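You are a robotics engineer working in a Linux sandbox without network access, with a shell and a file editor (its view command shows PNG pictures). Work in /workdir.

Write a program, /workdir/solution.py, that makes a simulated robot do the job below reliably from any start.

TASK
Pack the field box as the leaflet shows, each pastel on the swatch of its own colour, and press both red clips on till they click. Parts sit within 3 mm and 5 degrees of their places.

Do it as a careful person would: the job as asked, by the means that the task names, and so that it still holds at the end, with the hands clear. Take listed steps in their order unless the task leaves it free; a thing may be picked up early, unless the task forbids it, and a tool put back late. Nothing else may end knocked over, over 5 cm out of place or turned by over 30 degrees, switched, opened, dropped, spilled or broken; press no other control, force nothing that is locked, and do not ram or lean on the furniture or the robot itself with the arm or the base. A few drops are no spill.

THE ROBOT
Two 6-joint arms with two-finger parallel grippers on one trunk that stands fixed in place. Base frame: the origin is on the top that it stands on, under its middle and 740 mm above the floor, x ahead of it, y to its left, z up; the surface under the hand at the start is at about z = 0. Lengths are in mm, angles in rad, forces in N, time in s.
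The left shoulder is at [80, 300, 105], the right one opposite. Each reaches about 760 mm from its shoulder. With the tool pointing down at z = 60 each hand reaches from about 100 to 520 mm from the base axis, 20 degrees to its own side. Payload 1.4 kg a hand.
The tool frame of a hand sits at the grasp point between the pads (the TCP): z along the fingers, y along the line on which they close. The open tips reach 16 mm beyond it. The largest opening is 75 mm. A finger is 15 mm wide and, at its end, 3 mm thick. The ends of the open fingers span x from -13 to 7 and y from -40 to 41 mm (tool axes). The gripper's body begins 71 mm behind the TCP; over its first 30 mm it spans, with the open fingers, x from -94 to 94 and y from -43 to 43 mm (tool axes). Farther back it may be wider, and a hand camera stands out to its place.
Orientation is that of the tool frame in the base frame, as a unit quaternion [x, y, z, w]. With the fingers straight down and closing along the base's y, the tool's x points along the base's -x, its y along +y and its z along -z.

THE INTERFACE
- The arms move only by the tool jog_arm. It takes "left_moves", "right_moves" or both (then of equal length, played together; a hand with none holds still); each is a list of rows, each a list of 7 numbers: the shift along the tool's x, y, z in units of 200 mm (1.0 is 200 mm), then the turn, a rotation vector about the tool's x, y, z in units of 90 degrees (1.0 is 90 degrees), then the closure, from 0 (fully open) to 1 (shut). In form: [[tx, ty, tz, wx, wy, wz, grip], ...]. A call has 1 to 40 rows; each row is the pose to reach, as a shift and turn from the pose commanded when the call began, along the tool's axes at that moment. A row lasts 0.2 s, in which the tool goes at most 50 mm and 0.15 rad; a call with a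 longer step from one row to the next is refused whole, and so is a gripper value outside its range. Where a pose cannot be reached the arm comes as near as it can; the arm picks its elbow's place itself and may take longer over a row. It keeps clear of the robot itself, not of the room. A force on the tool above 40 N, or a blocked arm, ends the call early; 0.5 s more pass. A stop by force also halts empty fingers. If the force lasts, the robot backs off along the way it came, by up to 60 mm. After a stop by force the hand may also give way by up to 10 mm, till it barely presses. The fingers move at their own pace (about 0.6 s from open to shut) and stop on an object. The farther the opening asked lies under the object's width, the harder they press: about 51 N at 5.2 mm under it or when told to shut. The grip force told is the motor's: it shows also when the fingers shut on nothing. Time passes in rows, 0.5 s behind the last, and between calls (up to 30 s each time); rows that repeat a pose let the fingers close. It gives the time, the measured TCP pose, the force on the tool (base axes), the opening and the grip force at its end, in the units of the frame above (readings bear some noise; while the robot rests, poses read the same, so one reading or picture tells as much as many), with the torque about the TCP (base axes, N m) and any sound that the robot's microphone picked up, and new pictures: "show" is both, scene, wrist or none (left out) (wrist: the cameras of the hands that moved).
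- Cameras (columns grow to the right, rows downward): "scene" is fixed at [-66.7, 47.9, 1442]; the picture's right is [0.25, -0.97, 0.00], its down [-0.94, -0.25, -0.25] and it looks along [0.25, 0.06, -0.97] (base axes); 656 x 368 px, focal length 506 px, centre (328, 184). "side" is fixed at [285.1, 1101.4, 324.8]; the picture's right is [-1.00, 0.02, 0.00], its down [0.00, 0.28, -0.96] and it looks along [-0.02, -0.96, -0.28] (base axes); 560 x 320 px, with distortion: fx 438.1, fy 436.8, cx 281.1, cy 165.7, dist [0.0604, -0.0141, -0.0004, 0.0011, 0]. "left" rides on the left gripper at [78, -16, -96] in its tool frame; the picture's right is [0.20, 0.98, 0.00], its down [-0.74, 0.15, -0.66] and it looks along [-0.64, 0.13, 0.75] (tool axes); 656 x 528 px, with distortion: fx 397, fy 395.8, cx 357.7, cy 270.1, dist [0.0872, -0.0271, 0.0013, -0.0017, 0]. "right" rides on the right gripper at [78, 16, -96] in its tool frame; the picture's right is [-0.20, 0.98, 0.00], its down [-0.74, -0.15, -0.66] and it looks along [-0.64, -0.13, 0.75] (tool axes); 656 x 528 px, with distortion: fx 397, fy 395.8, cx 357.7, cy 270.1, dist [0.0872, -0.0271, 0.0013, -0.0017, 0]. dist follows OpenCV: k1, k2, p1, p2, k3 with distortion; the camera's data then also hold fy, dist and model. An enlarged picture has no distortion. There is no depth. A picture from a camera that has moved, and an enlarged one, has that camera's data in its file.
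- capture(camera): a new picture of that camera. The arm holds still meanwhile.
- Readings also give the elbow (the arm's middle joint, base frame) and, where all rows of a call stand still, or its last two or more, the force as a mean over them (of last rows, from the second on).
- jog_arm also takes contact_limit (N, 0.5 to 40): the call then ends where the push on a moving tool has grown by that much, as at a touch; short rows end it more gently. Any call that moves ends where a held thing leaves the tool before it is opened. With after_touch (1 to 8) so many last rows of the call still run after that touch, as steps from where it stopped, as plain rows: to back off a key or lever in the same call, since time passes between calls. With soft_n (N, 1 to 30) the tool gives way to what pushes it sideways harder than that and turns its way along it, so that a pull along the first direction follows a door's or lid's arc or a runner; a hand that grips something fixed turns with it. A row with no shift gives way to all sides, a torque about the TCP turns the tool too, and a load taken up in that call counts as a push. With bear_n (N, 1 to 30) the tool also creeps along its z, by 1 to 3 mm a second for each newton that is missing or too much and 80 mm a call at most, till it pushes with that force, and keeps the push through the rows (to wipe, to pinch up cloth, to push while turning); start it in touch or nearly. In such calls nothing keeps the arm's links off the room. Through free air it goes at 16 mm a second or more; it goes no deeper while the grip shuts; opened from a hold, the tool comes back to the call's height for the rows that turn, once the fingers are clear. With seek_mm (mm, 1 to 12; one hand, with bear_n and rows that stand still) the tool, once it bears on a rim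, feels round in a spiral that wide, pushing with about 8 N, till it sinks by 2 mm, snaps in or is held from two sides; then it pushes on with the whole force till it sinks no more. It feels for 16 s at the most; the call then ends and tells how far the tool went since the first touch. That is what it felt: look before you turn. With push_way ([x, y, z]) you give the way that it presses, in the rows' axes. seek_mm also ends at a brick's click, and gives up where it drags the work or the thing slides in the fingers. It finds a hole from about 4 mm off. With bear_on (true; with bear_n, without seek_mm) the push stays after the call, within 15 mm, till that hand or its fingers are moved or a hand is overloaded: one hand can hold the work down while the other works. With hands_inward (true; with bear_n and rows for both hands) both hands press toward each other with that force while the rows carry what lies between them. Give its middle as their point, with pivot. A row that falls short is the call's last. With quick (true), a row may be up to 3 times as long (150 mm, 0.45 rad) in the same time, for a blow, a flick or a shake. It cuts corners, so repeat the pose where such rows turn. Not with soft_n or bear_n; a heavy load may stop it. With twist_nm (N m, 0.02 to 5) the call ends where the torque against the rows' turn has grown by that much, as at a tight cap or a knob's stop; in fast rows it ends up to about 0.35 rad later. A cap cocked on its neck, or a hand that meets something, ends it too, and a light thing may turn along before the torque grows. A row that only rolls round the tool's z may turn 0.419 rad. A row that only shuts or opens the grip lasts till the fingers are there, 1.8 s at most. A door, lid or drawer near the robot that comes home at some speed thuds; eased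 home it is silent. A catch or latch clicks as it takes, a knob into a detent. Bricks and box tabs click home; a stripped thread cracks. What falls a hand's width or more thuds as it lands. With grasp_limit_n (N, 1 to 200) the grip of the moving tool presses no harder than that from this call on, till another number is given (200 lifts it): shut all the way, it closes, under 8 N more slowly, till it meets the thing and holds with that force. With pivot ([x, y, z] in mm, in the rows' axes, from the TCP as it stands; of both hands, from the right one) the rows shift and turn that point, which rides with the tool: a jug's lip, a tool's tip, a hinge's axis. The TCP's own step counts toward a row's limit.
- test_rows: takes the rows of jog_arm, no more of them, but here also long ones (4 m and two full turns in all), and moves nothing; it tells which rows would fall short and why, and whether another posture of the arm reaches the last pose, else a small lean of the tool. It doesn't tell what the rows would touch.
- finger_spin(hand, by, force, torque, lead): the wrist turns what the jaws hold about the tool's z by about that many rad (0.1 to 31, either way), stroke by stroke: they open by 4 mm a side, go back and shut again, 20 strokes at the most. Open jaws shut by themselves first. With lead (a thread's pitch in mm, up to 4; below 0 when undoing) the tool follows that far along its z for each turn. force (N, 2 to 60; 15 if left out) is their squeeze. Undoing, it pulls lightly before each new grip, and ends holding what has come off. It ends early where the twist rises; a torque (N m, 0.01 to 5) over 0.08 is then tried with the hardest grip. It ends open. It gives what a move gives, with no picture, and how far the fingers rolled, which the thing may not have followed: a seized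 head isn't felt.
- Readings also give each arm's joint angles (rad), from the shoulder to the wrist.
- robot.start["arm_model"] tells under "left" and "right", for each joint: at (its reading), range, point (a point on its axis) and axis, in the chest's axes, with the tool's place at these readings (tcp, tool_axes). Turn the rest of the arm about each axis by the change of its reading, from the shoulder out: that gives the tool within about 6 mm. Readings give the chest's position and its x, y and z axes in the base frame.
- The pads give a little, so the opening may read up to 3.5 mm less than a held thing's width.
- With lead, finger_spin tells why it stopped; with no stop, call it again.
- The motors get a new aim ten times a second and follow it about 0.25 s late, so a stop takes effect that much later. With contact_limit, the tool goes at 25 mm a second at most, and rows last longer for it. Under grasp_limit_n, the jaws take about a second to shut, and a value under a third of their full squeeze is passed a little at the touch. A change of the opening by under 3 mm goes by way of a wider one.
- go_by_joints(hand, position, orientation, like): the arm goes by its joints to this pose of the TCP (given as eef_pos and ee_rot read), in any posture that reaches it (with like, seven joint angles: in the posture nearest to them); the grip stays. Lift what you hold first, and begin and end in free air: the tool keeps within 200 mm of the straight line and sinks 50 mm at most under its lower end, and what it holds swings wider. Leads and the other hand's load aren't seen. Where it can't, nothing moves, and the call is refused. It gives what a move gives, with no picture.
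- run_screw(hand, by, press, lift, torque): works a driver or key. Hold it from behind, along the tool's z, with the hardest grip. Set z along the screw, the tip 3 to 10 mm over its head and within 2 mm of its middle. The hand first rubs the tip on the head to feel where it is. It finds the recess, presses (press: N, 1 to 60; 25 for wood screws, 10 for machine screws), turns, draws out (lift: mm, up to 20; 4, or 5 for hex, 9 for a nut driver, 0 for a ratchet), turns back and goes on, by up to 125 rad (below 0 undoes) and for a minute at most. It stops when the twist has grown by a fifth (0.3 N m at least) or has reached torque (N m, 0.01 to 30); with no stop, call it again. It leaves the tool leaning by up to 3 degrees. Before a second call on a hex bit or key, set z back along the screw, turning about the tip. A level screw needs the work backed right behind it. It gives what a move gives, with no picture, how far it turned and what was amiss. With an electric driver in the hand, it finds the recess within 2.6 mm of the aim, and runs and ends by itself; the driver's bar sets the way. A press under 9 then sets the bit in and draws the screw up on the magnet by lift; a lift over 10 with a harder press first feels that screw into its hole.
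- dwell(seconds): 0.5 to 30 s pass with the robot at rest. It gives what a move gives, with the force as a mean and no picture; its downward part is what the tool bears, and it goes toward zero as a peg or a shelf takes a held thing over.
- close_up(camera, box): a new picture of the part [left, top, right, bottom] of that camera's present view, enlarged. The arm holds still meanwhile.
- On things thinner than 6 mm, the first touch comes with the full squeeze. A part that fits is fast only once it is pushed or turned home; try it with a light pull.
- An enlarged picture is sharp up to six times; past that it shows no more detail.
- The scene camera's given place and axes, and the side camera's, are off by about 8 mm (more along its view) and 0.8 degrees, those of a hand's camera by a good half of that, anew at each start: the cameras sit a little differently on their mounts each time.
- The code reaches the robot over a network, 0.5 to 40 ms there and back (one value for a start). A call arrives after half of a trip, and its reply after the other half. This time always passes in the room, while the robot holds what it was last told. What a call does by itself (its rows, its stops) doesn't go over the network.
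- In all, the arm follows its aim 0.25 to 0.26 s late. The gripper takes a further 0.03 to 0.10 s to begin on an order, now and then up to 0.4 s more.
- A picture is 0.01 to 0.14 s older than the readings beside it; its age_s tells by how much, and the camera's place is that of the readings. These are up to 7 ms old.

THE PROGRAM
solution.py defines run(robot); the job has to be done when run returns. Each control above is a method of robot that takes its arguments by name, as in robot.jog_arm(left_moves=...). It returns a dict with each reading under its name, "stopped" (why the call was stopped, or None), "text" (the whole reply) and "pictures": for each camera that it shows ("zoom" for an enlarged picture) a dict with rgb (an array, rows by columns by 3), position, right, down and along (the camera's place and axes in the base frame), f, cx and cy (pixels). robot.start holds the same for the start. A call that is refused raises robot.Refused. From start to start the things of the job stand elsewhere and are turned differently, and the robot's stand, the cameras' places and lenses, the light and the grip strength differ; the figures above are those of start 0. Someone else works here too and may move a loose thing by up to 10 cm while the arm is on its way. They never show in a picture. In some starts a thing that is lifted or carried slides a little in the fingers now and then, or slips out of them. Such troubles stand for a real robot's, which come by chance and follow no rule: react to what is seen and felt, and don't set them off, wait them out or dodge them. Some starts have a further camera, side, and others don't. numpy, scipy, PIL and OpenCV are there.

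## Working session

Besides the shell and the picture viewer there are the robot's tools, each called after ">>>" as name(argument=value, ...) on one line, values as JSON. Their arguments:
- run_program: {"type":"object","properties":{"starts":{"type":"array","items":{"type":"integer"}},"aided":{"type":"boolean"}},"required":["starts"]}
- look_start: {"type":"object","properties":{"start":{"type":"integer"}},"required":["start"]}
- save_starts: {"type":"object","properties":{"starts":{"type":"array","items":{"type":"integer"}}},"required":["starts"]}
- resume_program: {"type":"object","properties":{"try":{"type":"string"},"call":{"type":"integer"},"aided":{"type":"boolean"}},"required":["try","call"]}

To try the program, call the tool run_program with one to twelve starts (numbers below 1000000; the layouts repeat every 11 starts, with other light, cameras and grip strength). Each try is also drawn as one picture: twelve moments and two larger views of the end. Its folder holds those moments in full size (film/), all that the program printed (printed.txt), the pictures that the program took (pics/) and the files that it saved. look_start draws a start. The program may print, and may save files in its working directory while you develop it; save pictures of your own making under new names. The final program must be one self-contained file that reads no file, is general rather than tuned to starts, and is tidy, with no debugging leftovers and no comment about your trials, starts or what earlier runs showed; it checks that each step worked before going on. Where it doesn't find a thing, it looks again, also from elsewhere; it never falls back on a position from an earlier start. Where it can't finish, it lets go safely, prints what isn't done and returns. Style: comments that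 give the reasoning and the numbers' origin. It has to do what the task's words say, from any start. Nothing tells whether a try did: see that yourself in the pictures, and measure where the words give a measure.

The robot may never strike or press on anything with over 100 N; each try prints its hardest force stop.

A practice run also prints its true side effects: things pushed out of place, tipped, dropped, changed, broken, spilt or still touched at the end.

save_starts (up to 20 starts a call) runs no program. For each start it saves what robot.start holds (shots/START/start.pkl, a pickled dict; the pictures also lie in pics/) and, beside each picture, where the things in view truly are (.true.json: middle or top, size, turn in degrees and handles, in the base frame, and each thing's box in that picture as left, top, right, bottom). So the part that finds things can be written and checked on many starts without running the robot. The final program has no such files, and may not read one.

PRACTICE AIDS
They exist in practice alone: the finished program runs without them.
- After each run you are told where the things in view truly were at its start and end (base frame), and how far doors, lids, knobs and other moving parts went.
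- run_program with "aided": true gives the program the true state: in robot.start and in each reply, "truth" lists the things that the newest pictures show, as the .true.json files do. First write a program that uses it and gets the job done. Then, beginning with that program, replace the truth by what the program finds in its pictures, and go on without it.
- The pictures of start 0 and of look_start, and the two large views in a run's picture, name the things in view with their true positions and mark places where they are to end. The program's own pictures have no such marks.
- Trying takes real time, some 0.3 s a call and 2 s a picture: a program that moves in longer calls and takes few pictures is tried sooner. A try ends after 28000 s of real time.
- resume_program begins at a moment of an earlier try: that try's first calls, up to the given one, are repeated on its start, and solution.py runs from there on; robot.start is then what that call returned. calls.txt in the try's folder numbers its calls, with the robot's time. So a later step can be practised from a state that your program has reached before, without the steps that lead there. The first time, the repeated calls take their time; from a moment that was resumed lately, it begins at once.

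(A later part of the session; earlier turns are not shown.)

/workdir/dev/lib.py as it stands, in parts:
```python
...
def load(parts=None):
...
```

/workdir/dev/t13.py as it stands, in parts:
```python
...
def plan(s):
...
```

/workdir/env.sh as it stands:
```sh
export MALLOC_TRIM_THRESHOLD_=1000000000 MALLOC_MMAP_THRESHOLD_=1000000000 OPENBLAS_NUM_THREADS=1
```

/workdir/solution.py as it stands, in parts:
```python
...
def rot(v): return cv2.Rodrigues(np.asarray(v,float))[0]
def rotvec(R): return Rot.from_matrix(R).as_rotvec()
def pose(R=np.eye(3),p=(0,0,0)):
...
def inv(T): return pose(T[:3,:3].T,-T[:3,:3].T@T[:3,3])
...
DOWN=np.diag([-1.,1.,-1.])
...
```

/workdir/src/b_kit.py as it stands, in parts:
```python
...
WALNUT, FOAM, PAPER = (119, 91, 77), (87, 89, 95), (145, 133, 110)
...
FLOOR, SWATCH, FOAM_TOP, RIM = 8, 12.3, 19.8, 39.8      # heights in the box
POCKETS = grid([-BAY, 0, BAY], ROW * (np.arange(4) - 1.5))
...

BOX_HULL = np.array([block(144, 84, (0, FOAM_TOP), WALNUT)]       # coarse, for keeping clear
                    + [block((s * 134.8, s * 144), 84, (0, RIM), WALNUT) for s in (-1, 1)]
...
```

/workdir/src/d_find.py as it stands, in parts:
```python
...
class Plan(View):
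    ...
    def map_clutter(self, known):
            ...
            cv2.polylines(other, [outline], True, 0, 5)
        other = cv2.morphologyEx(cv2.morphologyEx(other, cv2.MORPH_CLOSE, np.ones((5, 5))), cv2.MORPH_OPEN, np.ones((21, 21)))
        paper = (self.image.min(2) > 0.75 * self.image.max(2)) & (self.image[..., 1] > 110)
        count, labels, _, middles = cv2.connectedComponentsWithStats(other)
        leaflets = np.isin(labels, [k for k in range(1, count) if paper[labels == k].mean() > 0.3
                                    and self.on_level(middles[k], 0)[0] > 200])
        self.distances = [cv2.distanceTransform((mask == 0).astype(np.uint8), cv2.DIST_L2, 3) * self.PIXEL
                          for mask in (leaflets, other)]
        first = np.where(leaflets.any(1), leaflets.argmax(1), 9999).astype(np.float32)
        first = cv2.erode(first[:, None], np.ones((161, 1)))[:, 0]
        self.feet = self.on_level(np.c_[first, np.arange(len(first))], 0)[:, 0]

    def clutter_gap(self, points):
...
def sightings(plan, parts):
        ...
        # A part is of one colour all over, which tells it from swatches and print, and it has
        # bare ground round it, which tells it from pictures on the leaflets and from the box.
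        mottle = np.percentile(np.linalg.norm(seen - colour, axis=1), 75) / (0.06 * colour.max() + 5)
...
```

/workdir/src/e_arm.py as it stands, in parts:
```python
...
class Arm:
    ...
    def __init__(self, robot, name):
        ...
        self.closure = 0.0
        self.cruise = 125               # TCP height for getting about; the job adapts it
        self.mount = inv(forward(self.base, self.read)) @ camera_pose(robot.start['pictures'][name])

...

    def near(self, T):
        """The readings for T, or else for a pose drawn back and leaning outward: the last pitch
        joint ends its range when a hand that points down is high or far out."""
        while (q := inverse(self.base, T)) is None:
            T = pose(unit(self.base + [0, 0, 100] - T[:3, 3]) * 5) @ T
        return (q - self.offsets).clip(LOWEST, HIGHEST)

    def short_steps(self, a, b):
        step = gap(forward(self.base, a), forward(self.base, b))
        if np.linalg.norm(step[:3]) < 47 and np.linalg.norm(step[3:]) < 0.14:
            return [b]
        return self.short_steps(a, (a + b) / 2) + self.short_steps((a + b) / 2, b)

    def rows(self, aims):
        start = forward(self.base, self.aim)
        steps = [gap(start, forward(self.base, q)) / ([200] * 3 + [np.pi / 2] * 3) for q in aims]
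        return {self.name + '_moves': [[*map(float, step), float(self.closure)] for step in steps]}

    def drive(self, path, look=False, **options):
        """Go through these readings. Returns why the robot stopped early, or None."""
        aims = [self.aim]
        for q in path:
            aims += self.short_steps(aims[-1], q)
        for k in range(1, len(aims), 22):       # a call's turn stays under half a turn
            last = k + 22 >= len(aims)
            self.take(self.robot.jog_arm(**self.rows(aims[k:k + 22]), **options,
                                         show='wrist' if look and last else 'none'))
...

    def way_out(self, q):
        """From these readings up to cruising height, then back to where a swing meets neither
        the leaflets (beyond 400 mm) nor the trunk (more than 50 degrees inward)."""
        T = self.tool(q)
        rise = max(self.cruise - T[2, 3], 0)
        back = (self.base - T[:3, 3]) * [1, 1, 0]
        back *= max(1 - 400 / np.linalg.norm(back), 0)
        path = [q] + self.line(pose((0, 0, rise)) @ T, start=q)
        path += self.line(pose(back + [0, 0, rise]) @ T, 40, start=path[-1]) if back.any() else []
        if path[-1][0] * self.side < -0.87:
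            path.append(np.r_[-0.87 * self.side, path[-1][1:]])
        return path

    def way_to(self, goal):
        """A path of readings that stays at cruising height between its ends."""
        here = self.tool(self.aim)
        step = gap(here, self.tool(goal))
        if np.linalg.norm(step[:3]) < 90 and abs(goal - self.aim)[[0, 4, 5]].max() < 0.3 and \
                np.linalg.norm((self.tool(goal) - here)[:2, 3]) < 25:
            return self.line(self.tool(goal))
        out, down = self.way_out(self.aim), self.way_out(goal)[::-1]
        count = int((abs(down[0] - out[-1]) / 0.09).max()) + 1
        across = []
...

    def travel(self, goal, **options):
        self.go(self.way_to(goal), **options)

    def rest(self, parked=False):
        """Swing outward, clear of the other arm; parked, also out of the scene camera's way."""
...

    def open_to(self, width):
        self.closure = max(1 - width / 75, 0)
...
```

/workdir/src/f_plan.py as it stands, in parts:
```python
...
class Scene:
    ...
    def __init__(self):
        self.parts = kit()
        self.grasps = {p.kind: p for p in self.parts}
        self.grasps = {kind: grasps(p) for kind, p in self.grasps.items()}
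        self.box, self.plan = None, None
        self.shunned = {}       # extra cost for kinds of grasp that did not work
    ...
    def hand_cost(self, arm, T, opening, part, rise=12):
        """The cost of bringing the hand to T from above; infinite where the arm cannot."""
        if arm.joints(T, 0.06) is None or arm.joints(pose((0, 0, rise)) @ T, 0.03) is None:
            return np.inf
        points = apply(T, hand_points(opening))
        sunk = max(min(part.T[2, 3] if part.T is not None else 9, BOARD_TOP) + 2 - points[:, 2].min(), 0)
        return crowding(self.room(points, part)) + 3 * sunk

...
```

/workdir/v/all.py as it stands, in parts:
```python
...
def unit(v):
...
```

View /workdir/v/m.png

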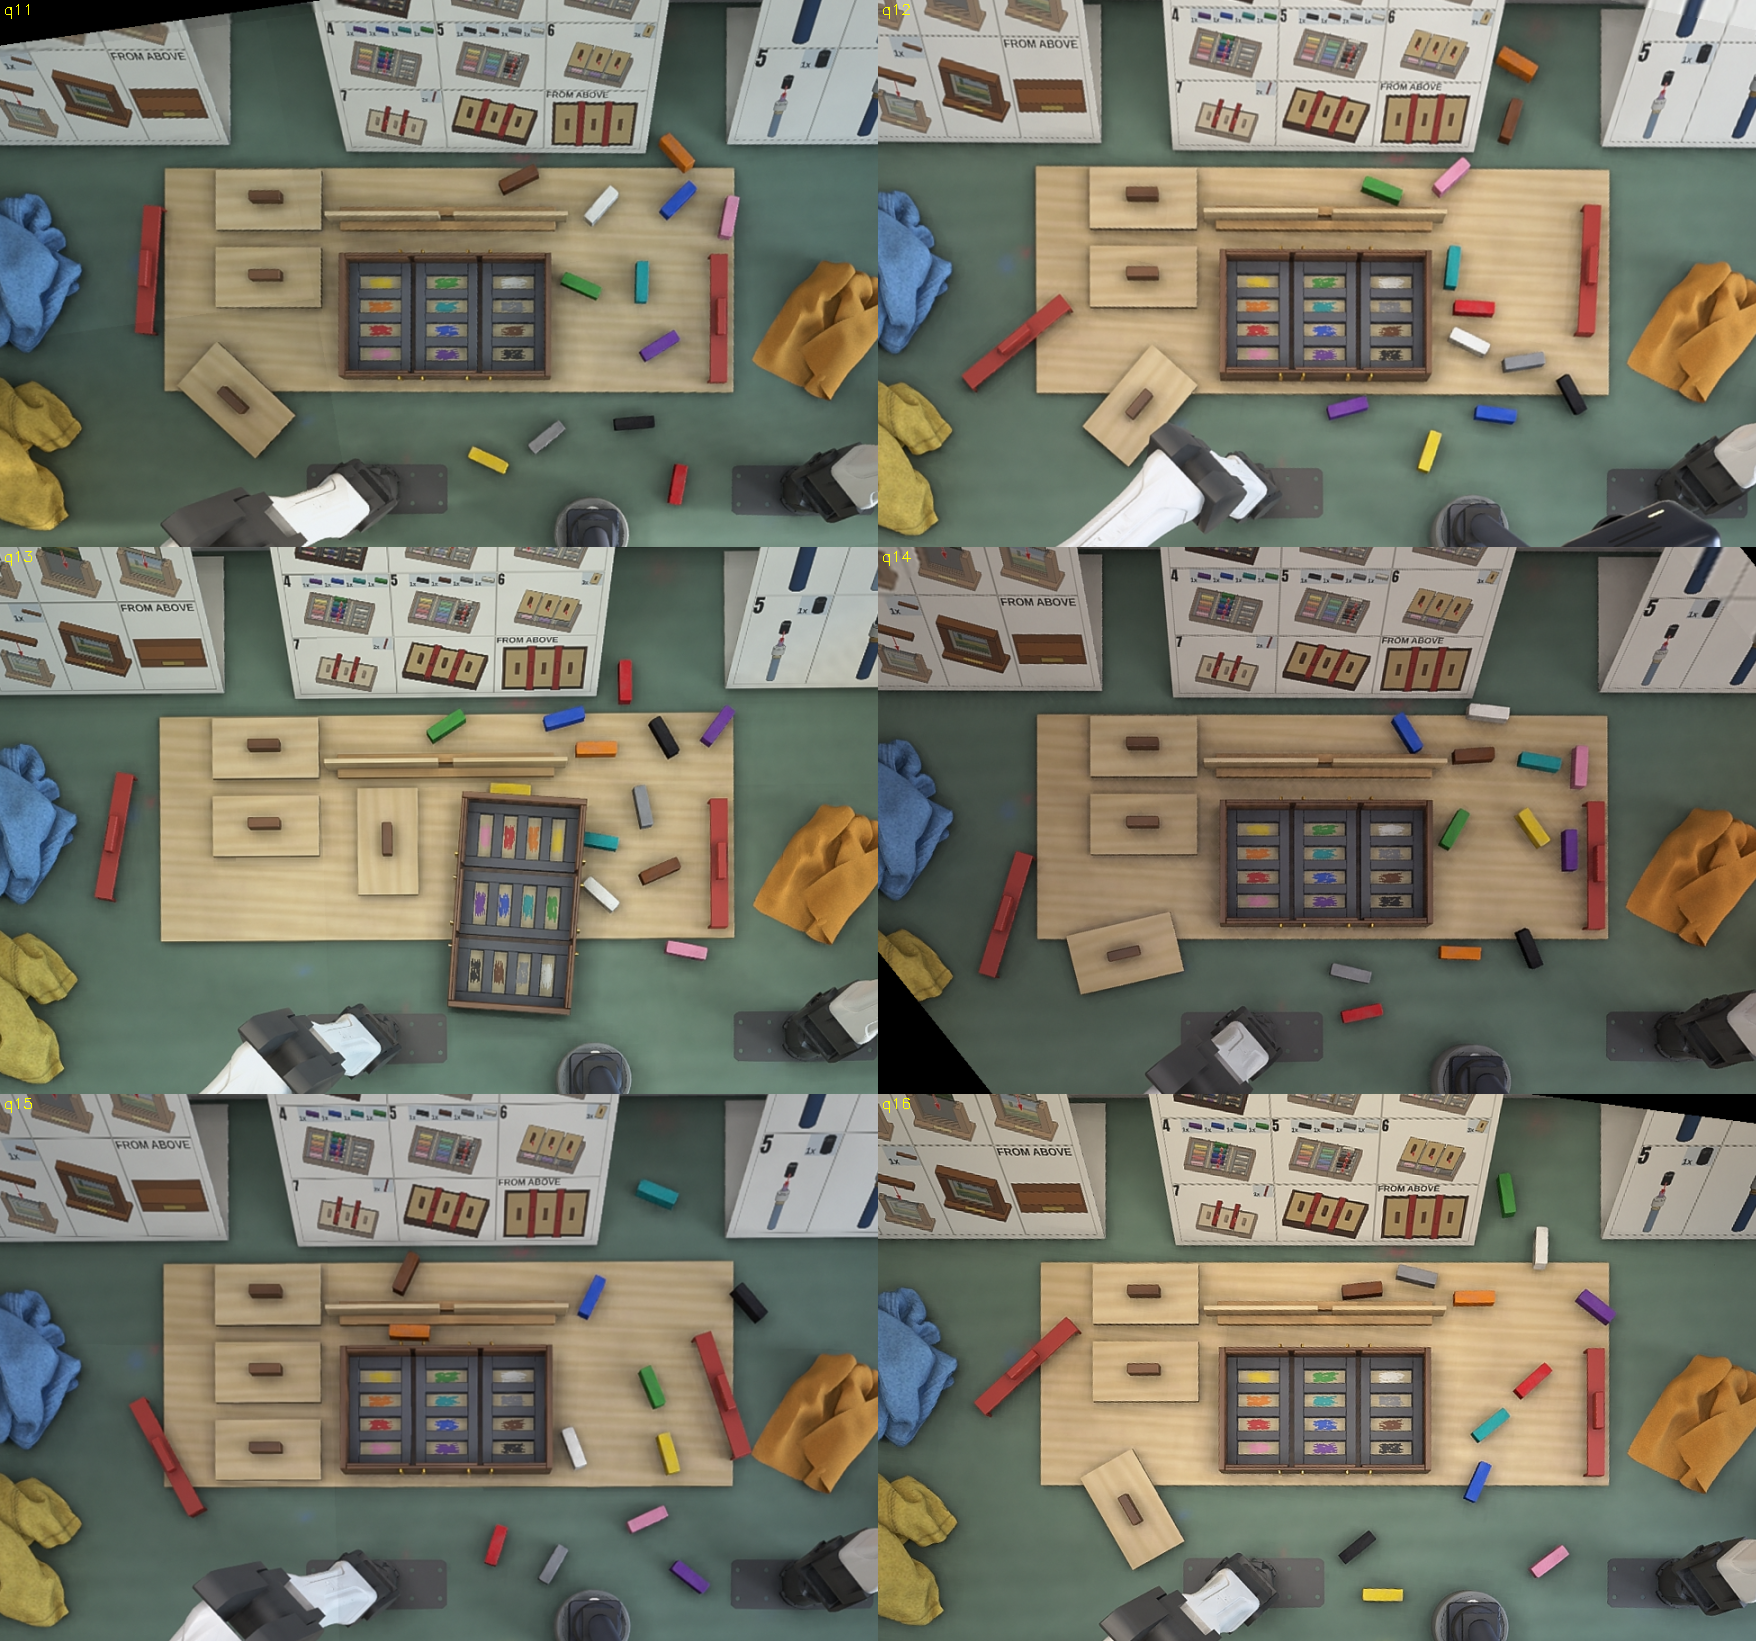

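View /workdir/v/m2.png

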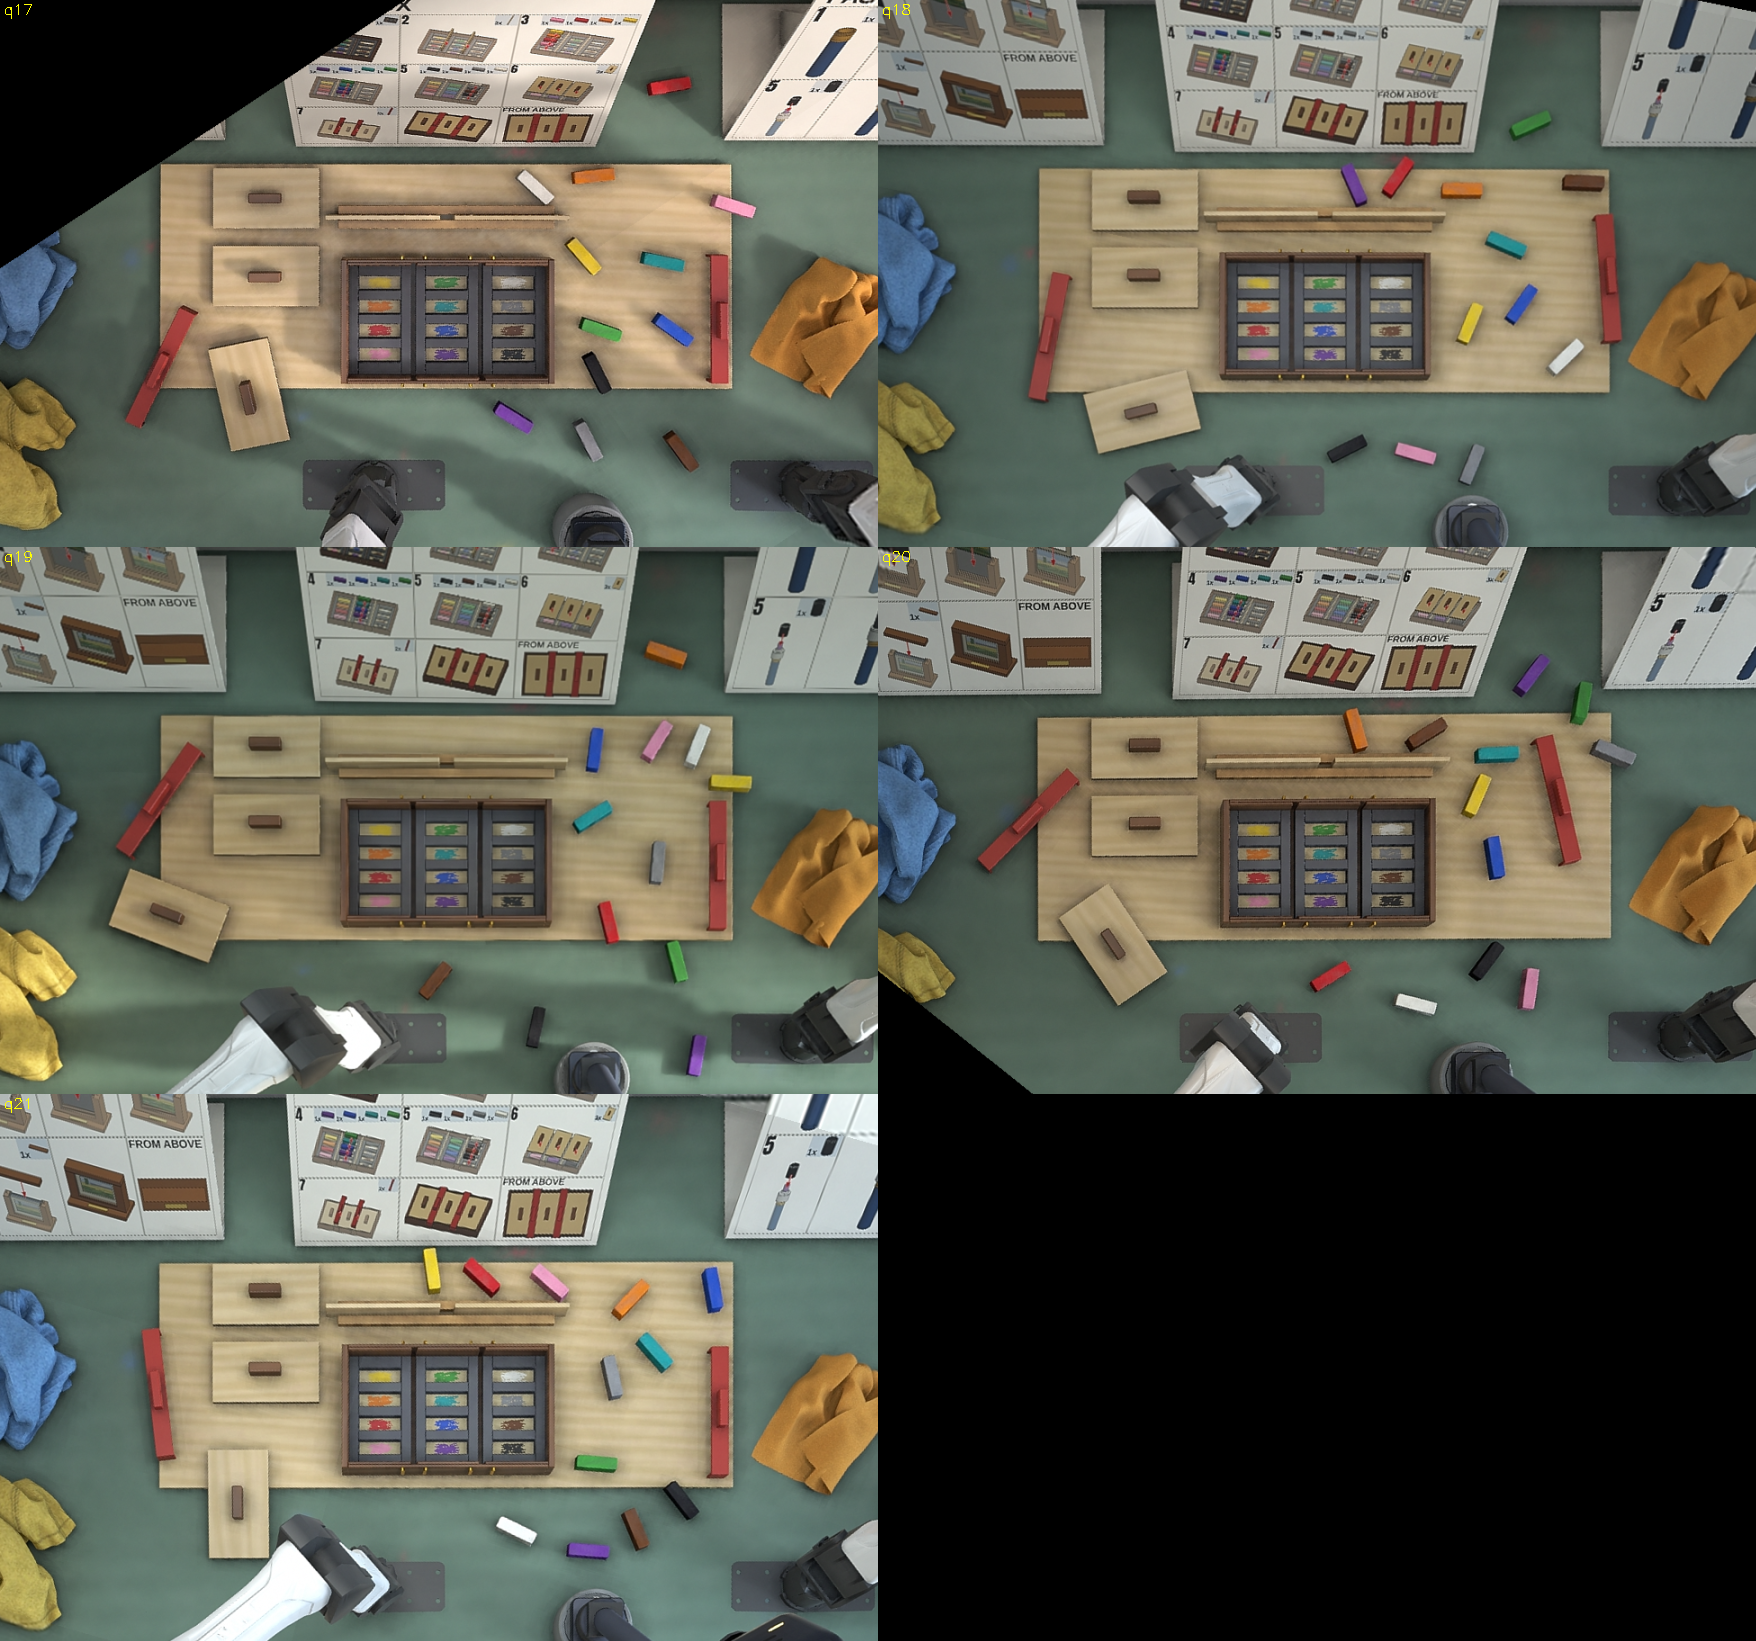

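```bash
cd /workdir && python3 - <<'E'
import re
p='src/e_arm.py'; s=open(p).read()
a=s.index("        self.cruise = 125"); b=s.index("        self.mount = inv(")
s=s[:a]+"""        self.cruise = 100               # how high the hand and its load keep while getting about
        self.part, self.held = None, None       # what it holds, and that part's pose in the tool
"""+s[b:]
a=s.index("    def near(self, T):"); b=s.index("    def short_steps")
s=s[:a]+'''    def near(self, T):
        """The readings for T, with the fingers leaning outward as far as need be: the last pitch
        joint ends its range when a hand that points down is high or far out."""
        axis = unit(np.cross(T[:3, 3] - self.base, [0, 0, 1]))
        for angle in np.radians(np.arange(0, 60, 0.5)):
            q = inverse(self.base, pose(T[:3, 3], rot(axis * angle) @ T[:3, :3]))
            if q is not None and q[3] - self.offsets[3] < HIGHEST[3]:
                return (q - self.offsets).clip(LOWEST, HIGHEST)
        raise Setback(f'the {self.name} arm does not reach that far')

    def lifted(self, q):
        """These readings, raised till the hand and its load are at cruising height."""
        points = hand_points(40)
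        if self.part:
            points = np.vstack([points, *apply(self.held, corners(self.part.blocks))])
        T = self.tool(q)
        for _ in range(4):
            low = self.cruise - apply(self.tool(q), points)[:, 2].min()
            if low > 2:
                T = pose((0, 0, low)) @ T
                q = self.near(T)
        return q

'''+s[b:]
a=s.index("    def way_out(self, q):"); b=s.index("    def travel(")
s=s[:a]+'''    def way_out(self, q):
        """From these readings up to cruising height, then back to where a swing meets neither
        the leaflets (beyond 400 mm) nor the trunk (more than 50 degrees inward)."""
        T, top = self.tool(q), self.tool(self.lifted(q))
        path = [q] + self.line(pose(top[:3, 3], T[:3, :3]), start=q)
        back = (self.base - T[:3, 3]) * [1, 1, 0]
        back *= max(1 - 400 / np.linalg.norm(back), 0)
        path += self.line(pose(back) @ top, 40, start=path[-1]) if back.any() else []
        if path[-1][0] * self.side < -0.87:
            path.append(np.r_[-0.87 * self.side, path[-1][1:]])
        return path

    def way_to(self, goal):
        """A path of readings that stays at cruising height between its ends."""
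        shift = self.tool(goal)[:3, 3] - self.tool(self.aim)[:3, 3]
        if np.linalg.norm(shift[:2]) < 25 and abs(goal - self.aim)[[0, 4, 5]].max() < 0.3:
            return self.line(self.tool(goal))
        out, down = self.way_out(self.aim), self.way_out(goal)[::-1]
        count = int((abs(down[0] - out[-1]) / [0.09, 0.09, 0.09, 0.09, 0.12, 0.12]).max()) + 1
        return out[1:] + [self.lifted(q) for q in np.linspace(out[-1], down[0], count + 1)[1:-1]] + down

'''+s[b:]
a=s.index("    def rest(self"); b=s.index("    def open_to")
s=s[:a]+'''    def rest(self, swing=0.95):
        """Swing outward by this angle, clear of the other arm and the scene camera's view."""
        goal = self.lifted(np.array([swing * self.side, 0.2, 1.4, 1.45, 0, 0]))
        if abs(goal - self.aim)[:3].max() > 0.2:
            self.travel(goal)

    def sync(self):
        """Rows count from the pose last commanded, which is not told; so command one outright."""
        T = forward(self.base, self.aim)
        self.take(self.robot.go_by_joints(hand=self.name, position=T[:3, 3].tolist(),
                                          orientation=Rotation.from_matrix(T[:3, :3]).as_quat().tolist()))

'''+s[b:]
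s=s.replace("        for k in range(1, len(aims), 22):       # a call's turn stays under half a turn\n            last = k + 22 >= len(aims)\n","        for k in range(1, len(aims), 22):       # a call's turn stays under half a turn\n            last = k + 22 >= len(aims)\n")
open(p,'w').write(s)

p='src/b_kit.py'; s=open(p).read()
s=s.replace("BOX_HULL = np.array([block(144, 84, (0, FOAM_TOP), WALNUT)]       # coarse, for keeping clear","BOX_HULL = np.array([block(144, 84, (0, SWATCH), WALNUT)]       # coarse, for keeping clear")
open(p,'w').write(s)

p='src/f_plan.py'; s=open(p).read()
s=s.replace("""        self.grasps = {p.kind: p for p in self.parts}
        self.grasps = {kind: grasps(p) for kind, p in self.grasps.items()}
""","""        self.grasps = {kind: grasps(p) for kind, p in {p.kind: p for p in self.parts}.items()}
""")
s=s.replace("""        if arm.joints(T, 0.06) is None or arm.joints(pose((0, 0, rise)) @ T, 0.03) is None:
            return np.inf
""","""        above = arm.joints(pose((0, 0, rise)) @ T, 0.03)
        if above is None or arm.joints(T, 0.06) is None:
            return np.inf
        strain = max(3 - 25 * np.minimum(above - LOWEST, HIGHEST - above).min(), 0)
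""")
s=s.replace("return crowding(self.room(points, part)) + 3 * sunk","return crowding(self.room(points, part)) + 3 * sunk + strain")
open(p,'w').write(s)

p='src/d_find.py'; s=open(p).read()
a=s.index("        other = cv2.morphologyEx(cv2.morphologyEx(other"); b=s.index("        self.distances = [")
s=s[:a]+'''        other = cv2.morphologyEx(cv2.morphologyEx(other, cv2.MORPH_CLOSE, np.ones((5, 5))), cv2.MORPH_OPEN, np.ones((21, 21)))
        # A leaflet is a big patch of white beyond the board, with holes where its pictures are.
        paper = (self.image.min(2) > 0.8 * self.image.max(2)) & (self.image[..., 1] > 105)
        paper = cv2.morphologyEx(paper.astype(np.uint8), cv2.MORPH_OPEN, np.ones((3, 3)))
        leaflets = np.zeros_like(other)
        for outline in cv2.findContours(cv2.dilate(paper, np.ones((3, 3))), cv2.RETR_EXTERNAL, cv2.CHAIN_APPROX_SIMPLE)[0]:
            hull = cv2.convexHull(outline)
            if cv2.contourArea(hull) > 3000 and self.on_level(hull.mean((0, 1)), 0)[0] > 300:
                cv2.fillConvexPoly(leaflets, hull, 1)
        other = cv2.morphologyEx(other & ~leaflets, cv2.MORPH_OPEN, np.ones((21, 21)))
'''+s[b:]
open(p,'w').write(s)
E
cat > src/g_job.py <<'E'
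# ---------------------------------------------------------------- taking stock

class Survey(Scene):
    """Keeps the scene up to date with the scene camera, and the arms true to it."""

    def __init__(self, robot):
        super().__init__()
        self.robot, self.arms = robot, [Arm(robot, 'left'), Arm(robot, 'right')]
        self.fix = np.eye(4)        # corrects the scene camera's given pose

    def photograph(self, low, high, enlarged=True):
        """A plan of a region, from close-ups that have about the plan's own resolution."""
        picture = self.robot.capture(camera='scene')['pictures']['scene']
        whole = View.of(picture, self.fix @ camera_pose(picture))
        points = grid(*np.linspace(low, high, 30).T, [Plan.LEVEL])
        reach = np.min([np.linalg.norm(points - arm.base, axis=1) for arm in self.arms], 0)
        pixels = whole.project(points[whole.sees(points) & (reach < 620)])
        full = np.array(whole.valid.shape[::-1])
        size = full * min(Plan.PIXEL * whole.focal[0] / whole.T[2, 3], 1)
        first, span = pixels.min(0), np.ptp(pixels, axis=0)
        count, views = np.ceil(span / (size - 6)), [whole]
        for index in grid(*map(np.arange, count)) if enlarged else []:
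            corner = (first + span * (index + 0.5) / count - size / 2).clip(0, full - size)
            if ((pixels > corner) & (pixels < corner + size)).all(1).sum() > 3:
                reply = self.robot.close_up(camera='scene', box=[int(v) for v in (*corner, *(corner + size))])
                views.append(View.of(reply['pictures']['zoom'], whole.T))
        return Plan(views, low, high)

    def find_box(self, plan):
        guesses = [T for _, T in plan.rectangles(np.array(block(144, 84, (0, RIM), WALNUT)), 5)]
        if self.box is not None:    # its ends look alike, and nobody turns it by a quarter turn
            guesses = [T @ turn(z=180 * (T[:3, 0] @ self.box[:3, 0] < 0)) for T in guesses] + [self.box]
        blocks = np.vstack([BOX, self.contents()])
        fit = max((fit_blocks([plan], blocks, T, spread(3, 3, 5, 3, 3, 1), reach=5) for T in guesses),
                  key=lambda f: f.support)
        if fit.support < 0.5:
            raise Setback('the box is not in sight')
        self.box = fit.T

    def read_swatches(self):
        """Turn the box's frame the leaflet's way round, and seat each pastel on its swatch. A
        swatch is a scribble with a fifth of paper showing. Where the colours leave a doubt of
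        under two deviations, the leaflet decides."""
        pastels = [p for p in self.parts if p.kind == 'pastel']
        seen = np.array(swatch_colours(self.plan, self.box))
        costs = colour_distance(seen[:, None], 0.8 * np.array([p.mark[6:9] for p in pastels]) + 0.2 * np.array(PAPER))
        if np.trace(costs[::-1]) < np.trace(costs):
            self.box, costs = self.box @ turn(z=180), costs[::-1]
        order = linear_sum_assignment(costs - 2 * np.eye(len(pastels)))[1]
        first = self.parts.index(pastels[0])
        for k, (x, y) in enumerate(POCKETS):
            self.parts[first + k] = pastels[order[k]]
            pastels[order[k]].seat = pose((x, y, SWATCH))

    def survey(self, kinds=('cover', 'clip', 'divider', 'pastel'), swings=(2.3, 0.95)):
        """Swing the arms out of view and find the box and the loose parts, big ones first so
        that their handles are not taken for pastels."""
        for arm, swing in zip(self.arms, swings):
            arm.rest(swing)
        if self.box is None:
            self.find_box(self.photograph((-20, -800), (740, 800), enlarged=False))
        middle = self.box[1, 3] * 0.5 + 100
        self.plan = self.photograph((-20, middle - 640), (740, middle + 640))
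        self.find_box(self.plan)
        if kinds:
            self.plan.hide(self.box, corners(BOX_HULL))
        for kind in kinds:
            parts = [p for p in self.parts if p.kind == kind and not p.packed]
            for part, T in zip(parts, sightings(self.plan, parts) if parts else []):
                part.T = T
                if T is not None:
                    self.plan.hide(T, corners(part.blocks))
        self.plan.map_clutter(self.things())

    def viewpoints(self, arm, count):
        """Readings from which this hand sees much of the box, as unlike each other as can be.
        The arm is not calibrated yet and may be 30 mm off, so they keep 45 mm clear."""
        points = apply(self.box, grid(np.linspace(-140, 140, 9), np.linspace(-80, 80, 5), [FOAM_TOP]))
        options = []
        for x, y, z, yaw, lean, tilt in grid(np.arange(-160, 161, 80), np.arange(-240, 241, 80), [115, 150],
                                             [-60, -30, 0, 30, 60], [0, -20], [-12, 0, 12]):
            place = np.r_[self.box[:2, 3] + [x, y], z]
            out = place - arm.base
            T = pose(place) @ turn(z=np.degrees(np.arctan2(out[1], out[0]))) @ turn(x=tilt, y=lean) @ turn(z=yaw) @ DOWN
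            q = arm.joints(T, 0.1)
            if q is not None and np.hypot(*out[:2]) > 150:
                p = apply(inv(T @ arm.mount), points)       # the fingers fill the picture's lower half
                seen = (abs(p[:, 0]) < 0.7 * p[:, 2]) & (abs(p[:, 1] / p[:, 2] + 0.3) < 0.35) & (p[:, 2] > 0)
                options.append((seen.mean(), q))
        most = max((share for share, _ in options), default=0)
        options = [q for share, q in sorted(options, key=lambda o: -o[0]) if share > 0.6 * most
                   and self.room(apply(arm.tool(q), hand_points(75))[::5]) > 45]
        chosen = options[:1]
        while len(chosen) < min(count, len(options)):
            chosen.append(max(options, key=lambda q: np.linalg.norm((q - chosen) * [2, 3, 3, 2, 2, 0.7], axis=1).min()))
        return chosen[:1] + sorted(chosen[1:], key=lambda q: q[5])

    def solve_offsets(self, sights, guess):
        """The joints' offsets and the box's pose that explain all (arm, readings, box in the
        camera's frame). Play and sag leave some 2 mm and 0.4 degrees unexplained."""
        def misfit(x):
            box = guess @ nudge(x[12:])
            for arm, offsets in zip(self.arms, x[:12].reshape(2, 6)):
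                arm.offsets = offsets
            return np.concatenate([x[:12] / 0.04, x[12:] / spread(20, 20, 6, 1, 1, 1.5)] + [
                gap(box, arm.tool(q) @ arm.mount @ seen) / spread(2, 2, 2, 0.4, 0.4, 0.4) for arm, q, seen in sights])
        x = least_squares(misfit, np.zeros(18), x_scale=np.r_[[0.01] * 12, 3, 3, 3, [0.01] * 3], loss='soft_l1', f_scale=2).x
        misfit(x)
        self.box = guess @ nudge(x[12:])

    def calibrate(self):
        """Let both hands look at the box from several postures. That gives each joint's offset,
        each camera's mount and exposure, and the error in the scene camera's pose."""
        self.survey(kinds=())
        self.read_swatches()
        before, sights = self.box, []
        for arm, count in zip(self.arms, (5, 4)):
            pictures, gains = [self.robot.start['pictures'][arm.name]], []
            arm.open_to(75)
            for q in self.viewpoints(arm, count):
                arm.travel(q, look=True)
                pictures.append(arm.reply['pictures'][arm.name])
                view = arm.view()
                T = slide_box(view, self.box, BOX, 32 if gains else 64)
                view = View.of(pictures[-1], view.T, camera_gain(view, T))
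                view.hide(arm.tool(), hand_solids(75))
                fit = fit_blocks([view], BOX, T, spread(3, 3, 8, 3, 3, 2), reach=7)
                if fit.support < 0.55:
                    fit = fit_blocks([view], BOX, fit.T, spread(3, 3, 8, 3, 3, 2), reach=7)
                if fit.support > 0.55:
                    gains.append(camera_gain(view, fit.T))
                    sights.append((arm, arm.read, inv(view.T) @ fit.T))
                    self.solve_offsets(sights, before)
            if len(gains) < 2 or not arm.fit_mount(pictures):
                raise Setback(f'the {arm.name} hand does not see the box or its own fingers')
            arm.gain = np.median(gains, 0)
            arm.rest()
        self.solve_offsets(sights, before)
        true, self.box = self.box, before
        self.find_box(self.photograph(before[:2, 3] - 280, before[:2, 3] + 280))
        if np.linalg.norm(self.box[:2, 3] - before[:2, 3]) > 5:
            raise Setback('the box was moved meanwhile')
        middle = (0, 0, FOAM_TOP)
        change = pose(apply(true, middle)) @ turn(z=heading(true) - heading(before)) @ pose(-apply(before, middle))
        self.fix, self.box = change @ self.fix, true


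E
cat > src/h_work.py <<'E'
# ---------------------------------------------------------------- handling the parts

def stray(part, T, seat):
    """How far a part at T is from a seat: its corners' greatest sideways and upward miss."""
    points = corners(part.blocks)[0, ::2]
    miss = apply(inv(seat) @ T, points) - points
    return np.linalg.norm(miss[:, :2], axis=1).max(), miss[:, 2].max()


class Job(Survey):

    def set_cruise(self):
        """Keep 20 mm over the highest thing on the table; cloths are up to 50 mm high."""
        top = max([apply(T, corners(blocks))[..., 2].max() for T, blocks in self.things()] + [50])
        for arm in self.arms:
            arm.cruise = top + 20

    def sight(self, arm, part, doubt):
        """Find a loose part in the hand's picture."""
        view = arm.view()
        for T, blocks in self.things(part):
            if np.linalg.norm(T[:3, 3] - part.T[:3, 3]) < 250:
                view.hide(T, corners(blocks))
        fit = fit_blocks([view], part.blocks, part.T, doubt)
        if fit.support < 0.5:
            raise Setback(f'the {part.name} is not where it was')
        part.T = fit.T

    def pick(self, part):
        arm, grasp = self.choose(part, self.arms)
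        for other in self.arms:
            if other is not arm and other.aim[0] * other.side < 0.8:
                other.rest()
        arm.open_to(grasp.opening)
        arm.travel(arm.lifted(arm.near(part.T @ grasp.reach)), look=True)
        self.sight(arm, part, spread(5, 5, 4, 2, 2, 2))
        grasp = self.choose(part, [arm])[1]
        arm.open_to(grasp.opening)
        rise = pose((0, 0, part.hold[5] - part.tip + 7))
        arm.travel(arm.near(rise @ part.T @ grasp.reach), settle=True, look=True)
        self.sight(arm, part, spread(2, 2, 2, 1, 1, 1.5))
        T = part.T @ grasp.reach
        arm.go([arm.near(rise @ T)] + arm.line(T, 10, arm.near(rise @ T)), settle=True)
        arm.grip(part.force)
        if not -4 < arm.opening - grasp.width < 2:
            raise Setback(f'the fingers missed the {part.name}')
        arm.part, arm.held, arm.width, part.T = part, grasp.held, grasp.width, None
        return arm

    def see_load(self, arm, view, doubt):
        fit = fit_blocks([view], arm.part.blocks, arm.tool() @ arm.held, doubt)
        if fit.support < 0.4:
            raise Setback(f'the {arm.part.name} is not in the fingers as it should be')
        arm.held = inv(arm.tool()) @ fit.T
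        view.hide(fit.T, corners(arm.part.blocks))

    def see_box(self, view, doubt):
        fit = fit_blocks([view], BOX, self.box, doubt, self.contents())
        if fit.support < 0.45:
            raise Setback('the box is not where it was')
        self.box = fit.T

    def let_go(self, arm):
        arm.open_to(arm.width + 8)
        arm.grip()
        arm.part = None

    def set_down(self, arm):
        part = arm.part
        T = self.free_spot(arm, part, arm.held, arm.width, self.arms)
        arm.travel(arm.lifted(arm.near(T @ inv(arm.held))), look=True)
        self.see_load(arm, arm.view(), spread(2, 0.5, 2, 1, 2, 1))
        arm.go(arm.line(pose((0, 0, -3)) @ T @ inv(arm.held), 12), settle=True)
        part.T = arm.tool() @ arm.held
        self.let_go(arm)
        part.T = pose(part.T[:3, 3]) @ turn(z=heading(part.T))
        arm.travel(arm.lifted(arm.aim))

    def insert(self, arm, seat):
        part = arm.part

        def tool_at(height):
            return self.box @ pose((0, 0, height)) @ seat @ inv(arm.held)
        gate = part.entry + 4
        arm.travel(arm.lifted(arm.near(tool_at(gate))), look=True)
        view = arm.view()
        self.see_load(arm, view, spread(2, 0.5, 2, 1, 2, 1))
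        self.see_box(view, spread(4, 4, 4, 1.5, 1.5, 1.5))
        for _ in range(5):
            arm.go(arm.line(tool_at(gate), 15), settle=True, look=True)
            view = arm.view()
            self.see_load(arm, view, spread(1, 0.5, 1, 1, 1, 1))
            self.see_box(view, spread(2, 2, 2, 1, 1, 1))
            if stray(part, arm.tool() @ arm.held, self.box @ seat)[0] < 0.8:
                break
        heights = np.r_[np.arange(gate, gate - 9, -1.5), np.arange(gate - 9, 0, -4), -1]
        path = [arm.near(tool_at(h)) + arm.FRICTION * 1.2 * (-1) ** k for k, h in enumerate(heights)]
        arm.go(path + [arm.near(tool_at(-1.5))], look=True)
        if part.kind == 'clip':
            for depth in range(3, 30, 3):
                if 'click' in arm.reply['text'] or arm.drive([arm.near(tool_at(-depth))] * 2, look=True):
                    break
        self.let_go(arm)
        arm.go(arm.line(pose((0, 0, 25)) @ arm.tool(arm.aim)), look=True)
        view = arm.view()
        others = moved(np.vstack([BOX, self.contents()]), inv(seat))
        part.packed = True
        self.see_box(view, spread(2, 2, 2, 1, 1, 1))
        fit = fit_blocks([view], part.blocks, self.box @ seat, spread(1, 1, 3, 2, 2, 1), others)
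        print(part.name, 'seated', np.round(stray(part, fit.T, self.box @ seat), 1), round(fit.support, 2))

    def pack(self, part):
        for _ in range(3):
            self.set_cruise()
            arm = self.pick(part)
            cost, seat = self.seating(arm, part, arm.held, arm.width)
            if cost < 25:
                return self.insert(arm, seat)
            self.set_down(arm)

    def work(self):
        for arm in self.arms:
            arm.sync()
        self.calibrate()
        self.survey()
        for part in self.parts[:LIMIT]:
            if part.name in ('cover 1', 'clip 1'):
                self.survey()
            self.pack(part)


def run(robot):
    Job(robot).work()
E
cat > dev/hook.py <<'E'


# ================= DEV HOOK
import pickle as _pk, time as _tm, traceback as _tb, sys as _sys
np.set_printoptions(precision=2,suppress=True,linewidth=200)
_LOG=[]; _N=[0]; _T0=_tm.time(); _TXT=open('trace.txt','w')
def _p(*a): print(f'[{_N[0]}]',*a,file=_TXT,flush=True)
def _who(n=2):
    f=_sys._getframe(n); o=[]
    while f and len(o)<3:
        if f.f_code.co_name[0] not in '_<' and f.f_code.co_name not in('go','drive','travel','fit_blocks'): o.append(f.f_code.co_name)
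        f=f.f_back
    return '<'.join(o[:2])
def _six(d): return '(%.1f %.1f %.1f | %.1f %.1f %.1f)'%(*d[:3],*np.degrees(d[3:]))
class _Rec:
    def __init__(s,robot):
        s._r=robot; s.start=robot.start; s.Refused=robot.Refused; s._note('start',{},robot.start)
    def _note(s,name,kw,r):
        for k,p in r.get('pictures',{}).items(): p['_file']=f'{_N[0]:03d}_{k}'
        _LOG.append(('call',_N[0],name,kw,{k:({c:{a:b for a,b in p.items() if a!='rgb'} for c,p in v.items()} if k=='pictures' else v) for k,v in r.items()}))
    def __getattr__(s,name):
        f=getattr(s._r,name)
        def call(**kw):
            _N[0]+=1; r=f(**kw); s._note(name,kw,r); return r
        return call
_of=View.of.__func__
def _vof(cls,picture,T=None,gain=1.0):
    v=_of(cls,picture,T,gain); v._meta={a:b for a,b in picture.items() if a!='rgb'}; return v
View.of=classmethod(_vof)
_fb=fit_blocks
def fit_blocks(views,blocks,guess,doubt,others=None,**o):
    t=_tm.process_time(); f=_fb(views,blocks,guess,doubt,others,**o); v=views[0]
    if hasattr(v,'_meta'):
        _LOG.append(('fit',_N[0],_who(),dict(meta=v._meta,T=v.T,gain=v.gain,solids=list(v.solids),blocks=blocks,guess=guess,doubt=doubt,others=others,o=o,out=f.T,support=f.support)))
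        sd=np.sqrt(np.diag(np.linalg.inv(f.sure+np.diag(doubt**-2.)))) 
        _p('  fit',_who(),'sup %.2f n%d'%(f.support,f.count),'d',_six(gap(guess,f.T)),'sd',_six(sd),'t%.1f'%(_tm.process_time()-t))
    return f
_dr=Arm.drive
def _drive(s,path,look=False,**o):
    r=_dr(s,path,look,**o); T=s.tool(); G=s.tool(path[-1]); R=s.reply
    snd=[l for l in R['text'].split('\n') if 'sound' in l.lower() or 'click' in l.lower() or 'thud' in l.lower()]
    _p(s.name[0],_who(),'n%d'%len(path),'at',T[:3,3].round(),'err',_six(np.r_[T[:3,3]-G[:3,3],rotvec(T[:3,:3]@G[:3,:3].T)]),'F',np.round(R[s.name+'_contact_force']),'w%.1f'%s.opening,'t%.0f'%R['time_s'],r or '',*snd)
    return r
Arm.drive=_drive
_si=Setback.__init__
def _sinit(s,*a): _si(s,*a); _p('SETBACK',*a)
Setback.__init__=_sinit
_so=Survey.solve_offsets
def _solve(s,sights,guess):
    _so(s,sights,guess); _p('offsets',*[np.degrees(a.offsets).round(1) for a in s.arms],'box',s.box[:3,3].round(1),np.degrees(rotvec(s.box[:3,:3])).round(1))
    if len(sights)>=8:
        for arm,q,seen in sights: _p('    res',arm.name[0],q.round(2),_six(gap(s.box,arm.tool(q)@arm.mount@seen)))
Survey.solve_offsets=_solve
_sv=Survey.survey
def _survey(s,*a,**k):
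    _sv(s,*a,**k); P=s.plan; img=P.raw[...,::-1].copy(); img[P.distances[1]==0]//=2; img[P.distances[0]==0]//=np.array([1,2,2],np.uint8)
    for T,b in s.things():
        cv2.polylines(img,[cv2.convexHull(P.project(apply(T,corners(b))).reshape(-1,2).astype(np.int32))],True,(0,255,255),1)
    cv2.imwrite('plan_%03d.jpg'%_N[0],np.rot90(img).copy())
    _p('survey box',s.box[:3,3].round(1),round(heading(s.box),1),'missing',[p.name for p in s.parts if p.T is None and not p.packed])
Survey.survey=_survey
_ch=Scene.choose
def _choose(s,part,arms):
    a,g=_ch(s,part,arms); _p('CHOOSE',part.name,a.name,'at',part.T[:3,3].round(),'side',g.side,'pitch',g.pitch,'cost %.1f'%g.cost,'open %.0f'%g.opening,'room %.1f'%s.room(apply(part.T@g.reach,hand_points(g.opening)),part)); return a,g
Scene.choose=_choose
_run=run
def run(robot):
    try: _run(_Rec(robot))
    except BaseException: _p(_tb.format_exc()); print(_tb.format_exc()[-600:])
    finally:
        _pk.dump(_LOG,open('log.pkl','wb')); print('calls',_N[0],'real %.0f cpu %.0f'%(_tm.time()-_T0,_tm.process_time()))
E
cat > build.sh <<'E'
#!/bin/bash
# build.sh [python line]  -> dev build ; build.sh final -> clean build
cd /workdir
if [ "$1" = final ]; then cat src/*.py > solution.py; else (cat src/*.py dev/hook.py; echo "$1") > solution.py; fi
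python3 -m py_compile solution.py && wc -l solution.py
E
chmod +x build.sh; ./build.sh "LIMIT=4"
. ./env.sh; cat > dev/t23.py <<'E'
from lib import *
g=load('abcdefgh'); globals().update(g)
D=pickle.load(open('v/scenes.pkl','rb'))
class R: start=pickle.load(open('shots/0/start.pkl','rb'))
for s,(V,B) in D.items():
    V=[View(*v) for v in V]; P=Plan(V,(-20,-400),(740,820)); S=Job(R); S.box=B@turn(z=180*(s%2)); S.plan=P
    S.read_swatches(); P.map_clutter(S.things())
    print(s,round(heading(S.box)),[p.name[:3] for p in S.parts[2:14]])
    img=P.raw[...,::-1].copy(); img[P.distances[1]==0]//=2; img[P.distances[0]==0]//=np.array([1,3,3],np.uint8); cv2.imwrite(f'v/p{s}.png',np.rot90(img).copy())
    if s in (11,13):
      for a in S.arms:
        t=time.time()
        for q in S.viewpoints(a,5): print('  ',a.name,q,a.tool(q)[:3,3])
        print(time.time()-t)
a=S.arms[0]; print(a.tool(a.lifted(np.array([.95,.2,1.4,1.45,0,0]))))
for r in range(120,600,40): print(r,[z for z in range(0,300,5) if a.joints(pose((60+r,300,z))@DOWN) is not None][-1:])
E
python3 dev/t23.py;  python3 mont.py v/m.png 3 0.55 v/p1[1-9].png v/p2[01].png
```

```text
1444 solution.py
11 -90 ['pin', 'red', 'ora', 'yel', 'pur', 'blu', 'tea', 'gre', 'bla', 'bro', 'gre', 'whi']
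   left [-0.63 -0.17  1.88  1.45  0.21  0.58] [216.66 200.13 150.  ]
   left [ 0.24 -0.02  1.73  1.43 -0.21 -1.04] [296.66 360.13 150.  ]
   left [ 0.35 -0.64  2.17  1.26 -0.2  -0.99] [216.66 360.13 150.  ]
   left [-0.82 -0.57  2.29  1.07  0.08 -0.81] [216.66 200.13 115.  ]
   left [-0.58  0.25  1.44  1.45  0.    0.46] [296.66 120.13 150.  ]
1.129394292831421
   right [ 1.08  0.22  1.49  1.09  0.02 -0.47] [216.66  40.13 150.  ]
   right [ 0.9   0.68  0.88  1.26  0.26 -0.93] [296.66 120.13 150.  ]
   right [ 1.35  0.57  1.03  1.22 -0.25  0.43] [216.66 120.13 150.  ]
   right [ 1.04 -0.12  1.99  0.92  0.2   1.  ] [216.66 -39.87 115.  ]
   right [0.93 0.88 0.61 1.3  0.2  1.01] [376.66 120.13 115.  ]
1.0904600620269775
12 -90 ['pin', 'red', 'ora', 'yel', 'pur', 'blu', 'tea', 'gre', 'bla', 'bro', 'gre', 'whi']
13 176 ['pin', 'red', 'ora', 'yel', 'pur', 'blu', 'tea', 'gre', 'bla', 'bro', 'gre', 'whi']
   left [-1.26 -0.55  2.15  1.29  0.33 -0.17] [160.75 183.1  150.  ]
   left [-0.43  0.14  1.56  1.44 -0.21 -1.04] [320.75 183.1  150.  ]
   left [-0.21 -0.24  1.92  1.46 -0.21 -1.03] [240.75 263.1  150.  ]
   left [-1.18 -0.04  1.77  1.42 -0.   -0.44] [160.75 103.1  150.  ]
   left [-0.98  0.32  1.33  1.48  0.21  1.04] [240.75  23.1  150.  ]
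0.7326383590698242
   right [ 0.94 -0.12  1.85  1.05  0.2   1.  ] [240.75 -56.9  150.  ]
   right [ 1.42 -0.65  2.17  1.26 -0.2  -0.99] [  80.75 -136.9   150.  ]
   right [ 1.1   0.2   1.65  0.95 -0.22 -0.52] [240.75  23.1  115.  ]
   right [ 0.7  -0.42  2.09  1.2   0.3  -0.25] [ 160.75 -136.9   150.  ]
   right [0.86 0.39 1.26 1.14 0.22 0.52] [320.75  23.1  150.  ]
0.7584021091461182
14 -90 ['pin', 'red', 'ora', 'yel', 'pur', 'blu', 'tea', 'gre', 'bla', 'bro', 'gre', 'whi']
15 -90 ['pin', 'red', 'ora', 'yel', 'pur', 'blu', 'tea', 'gre', 'bla', 'bro', 'gre', 'whi']
16 -90 ['pin', 'red', 'ora', 'yel', 'pur', 'blu', 'tea', 'gre', 'bla', 'bro', 'gre', 'whi']
17 -90 ['pin', 'red', 'ora', 'yel', 'pur', 'blu', 'tea', 'gre', 'bla', 'bro', 'gre', 'whi']
18 -90 ['pin', 'red', 'ora', 'yel', 'pur', 'blu', 'tea', 'gre', 'bla', 'bro', 'gre', 'whi']
19 -90 ['pin', 'red', 'ora', 'yel', 'pur', 'blu', 'tea', 'gre', 'bla', 'bro', 'gre', 'whi']
20 -90 ['pin', 'red', 'ora', 'yel', 'pur', 'blu', 'tea', 'gre', 'bla', 'bro', 'gre', 'whi']
21 -90 ['pin', 'red', 'ora', 'yel', 'pur', 'blu', 'tea', 'gre', 'bla', 'bro', 'gre', 'whi']
[[ -0.58  -0.81   0.05 232.91]
 [ -0.81   0.58   0.07 541.8 ]
 [ -0.09   0.    -1.   173.24]
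 [  0.     0.     0.     1.  ]]
120 [150]
160 [165]
200 [170]
240 [170]
280 [165]
320 [155]
360 [135]
400 [105]
440 [60]
480 []
520 []
560 []
```

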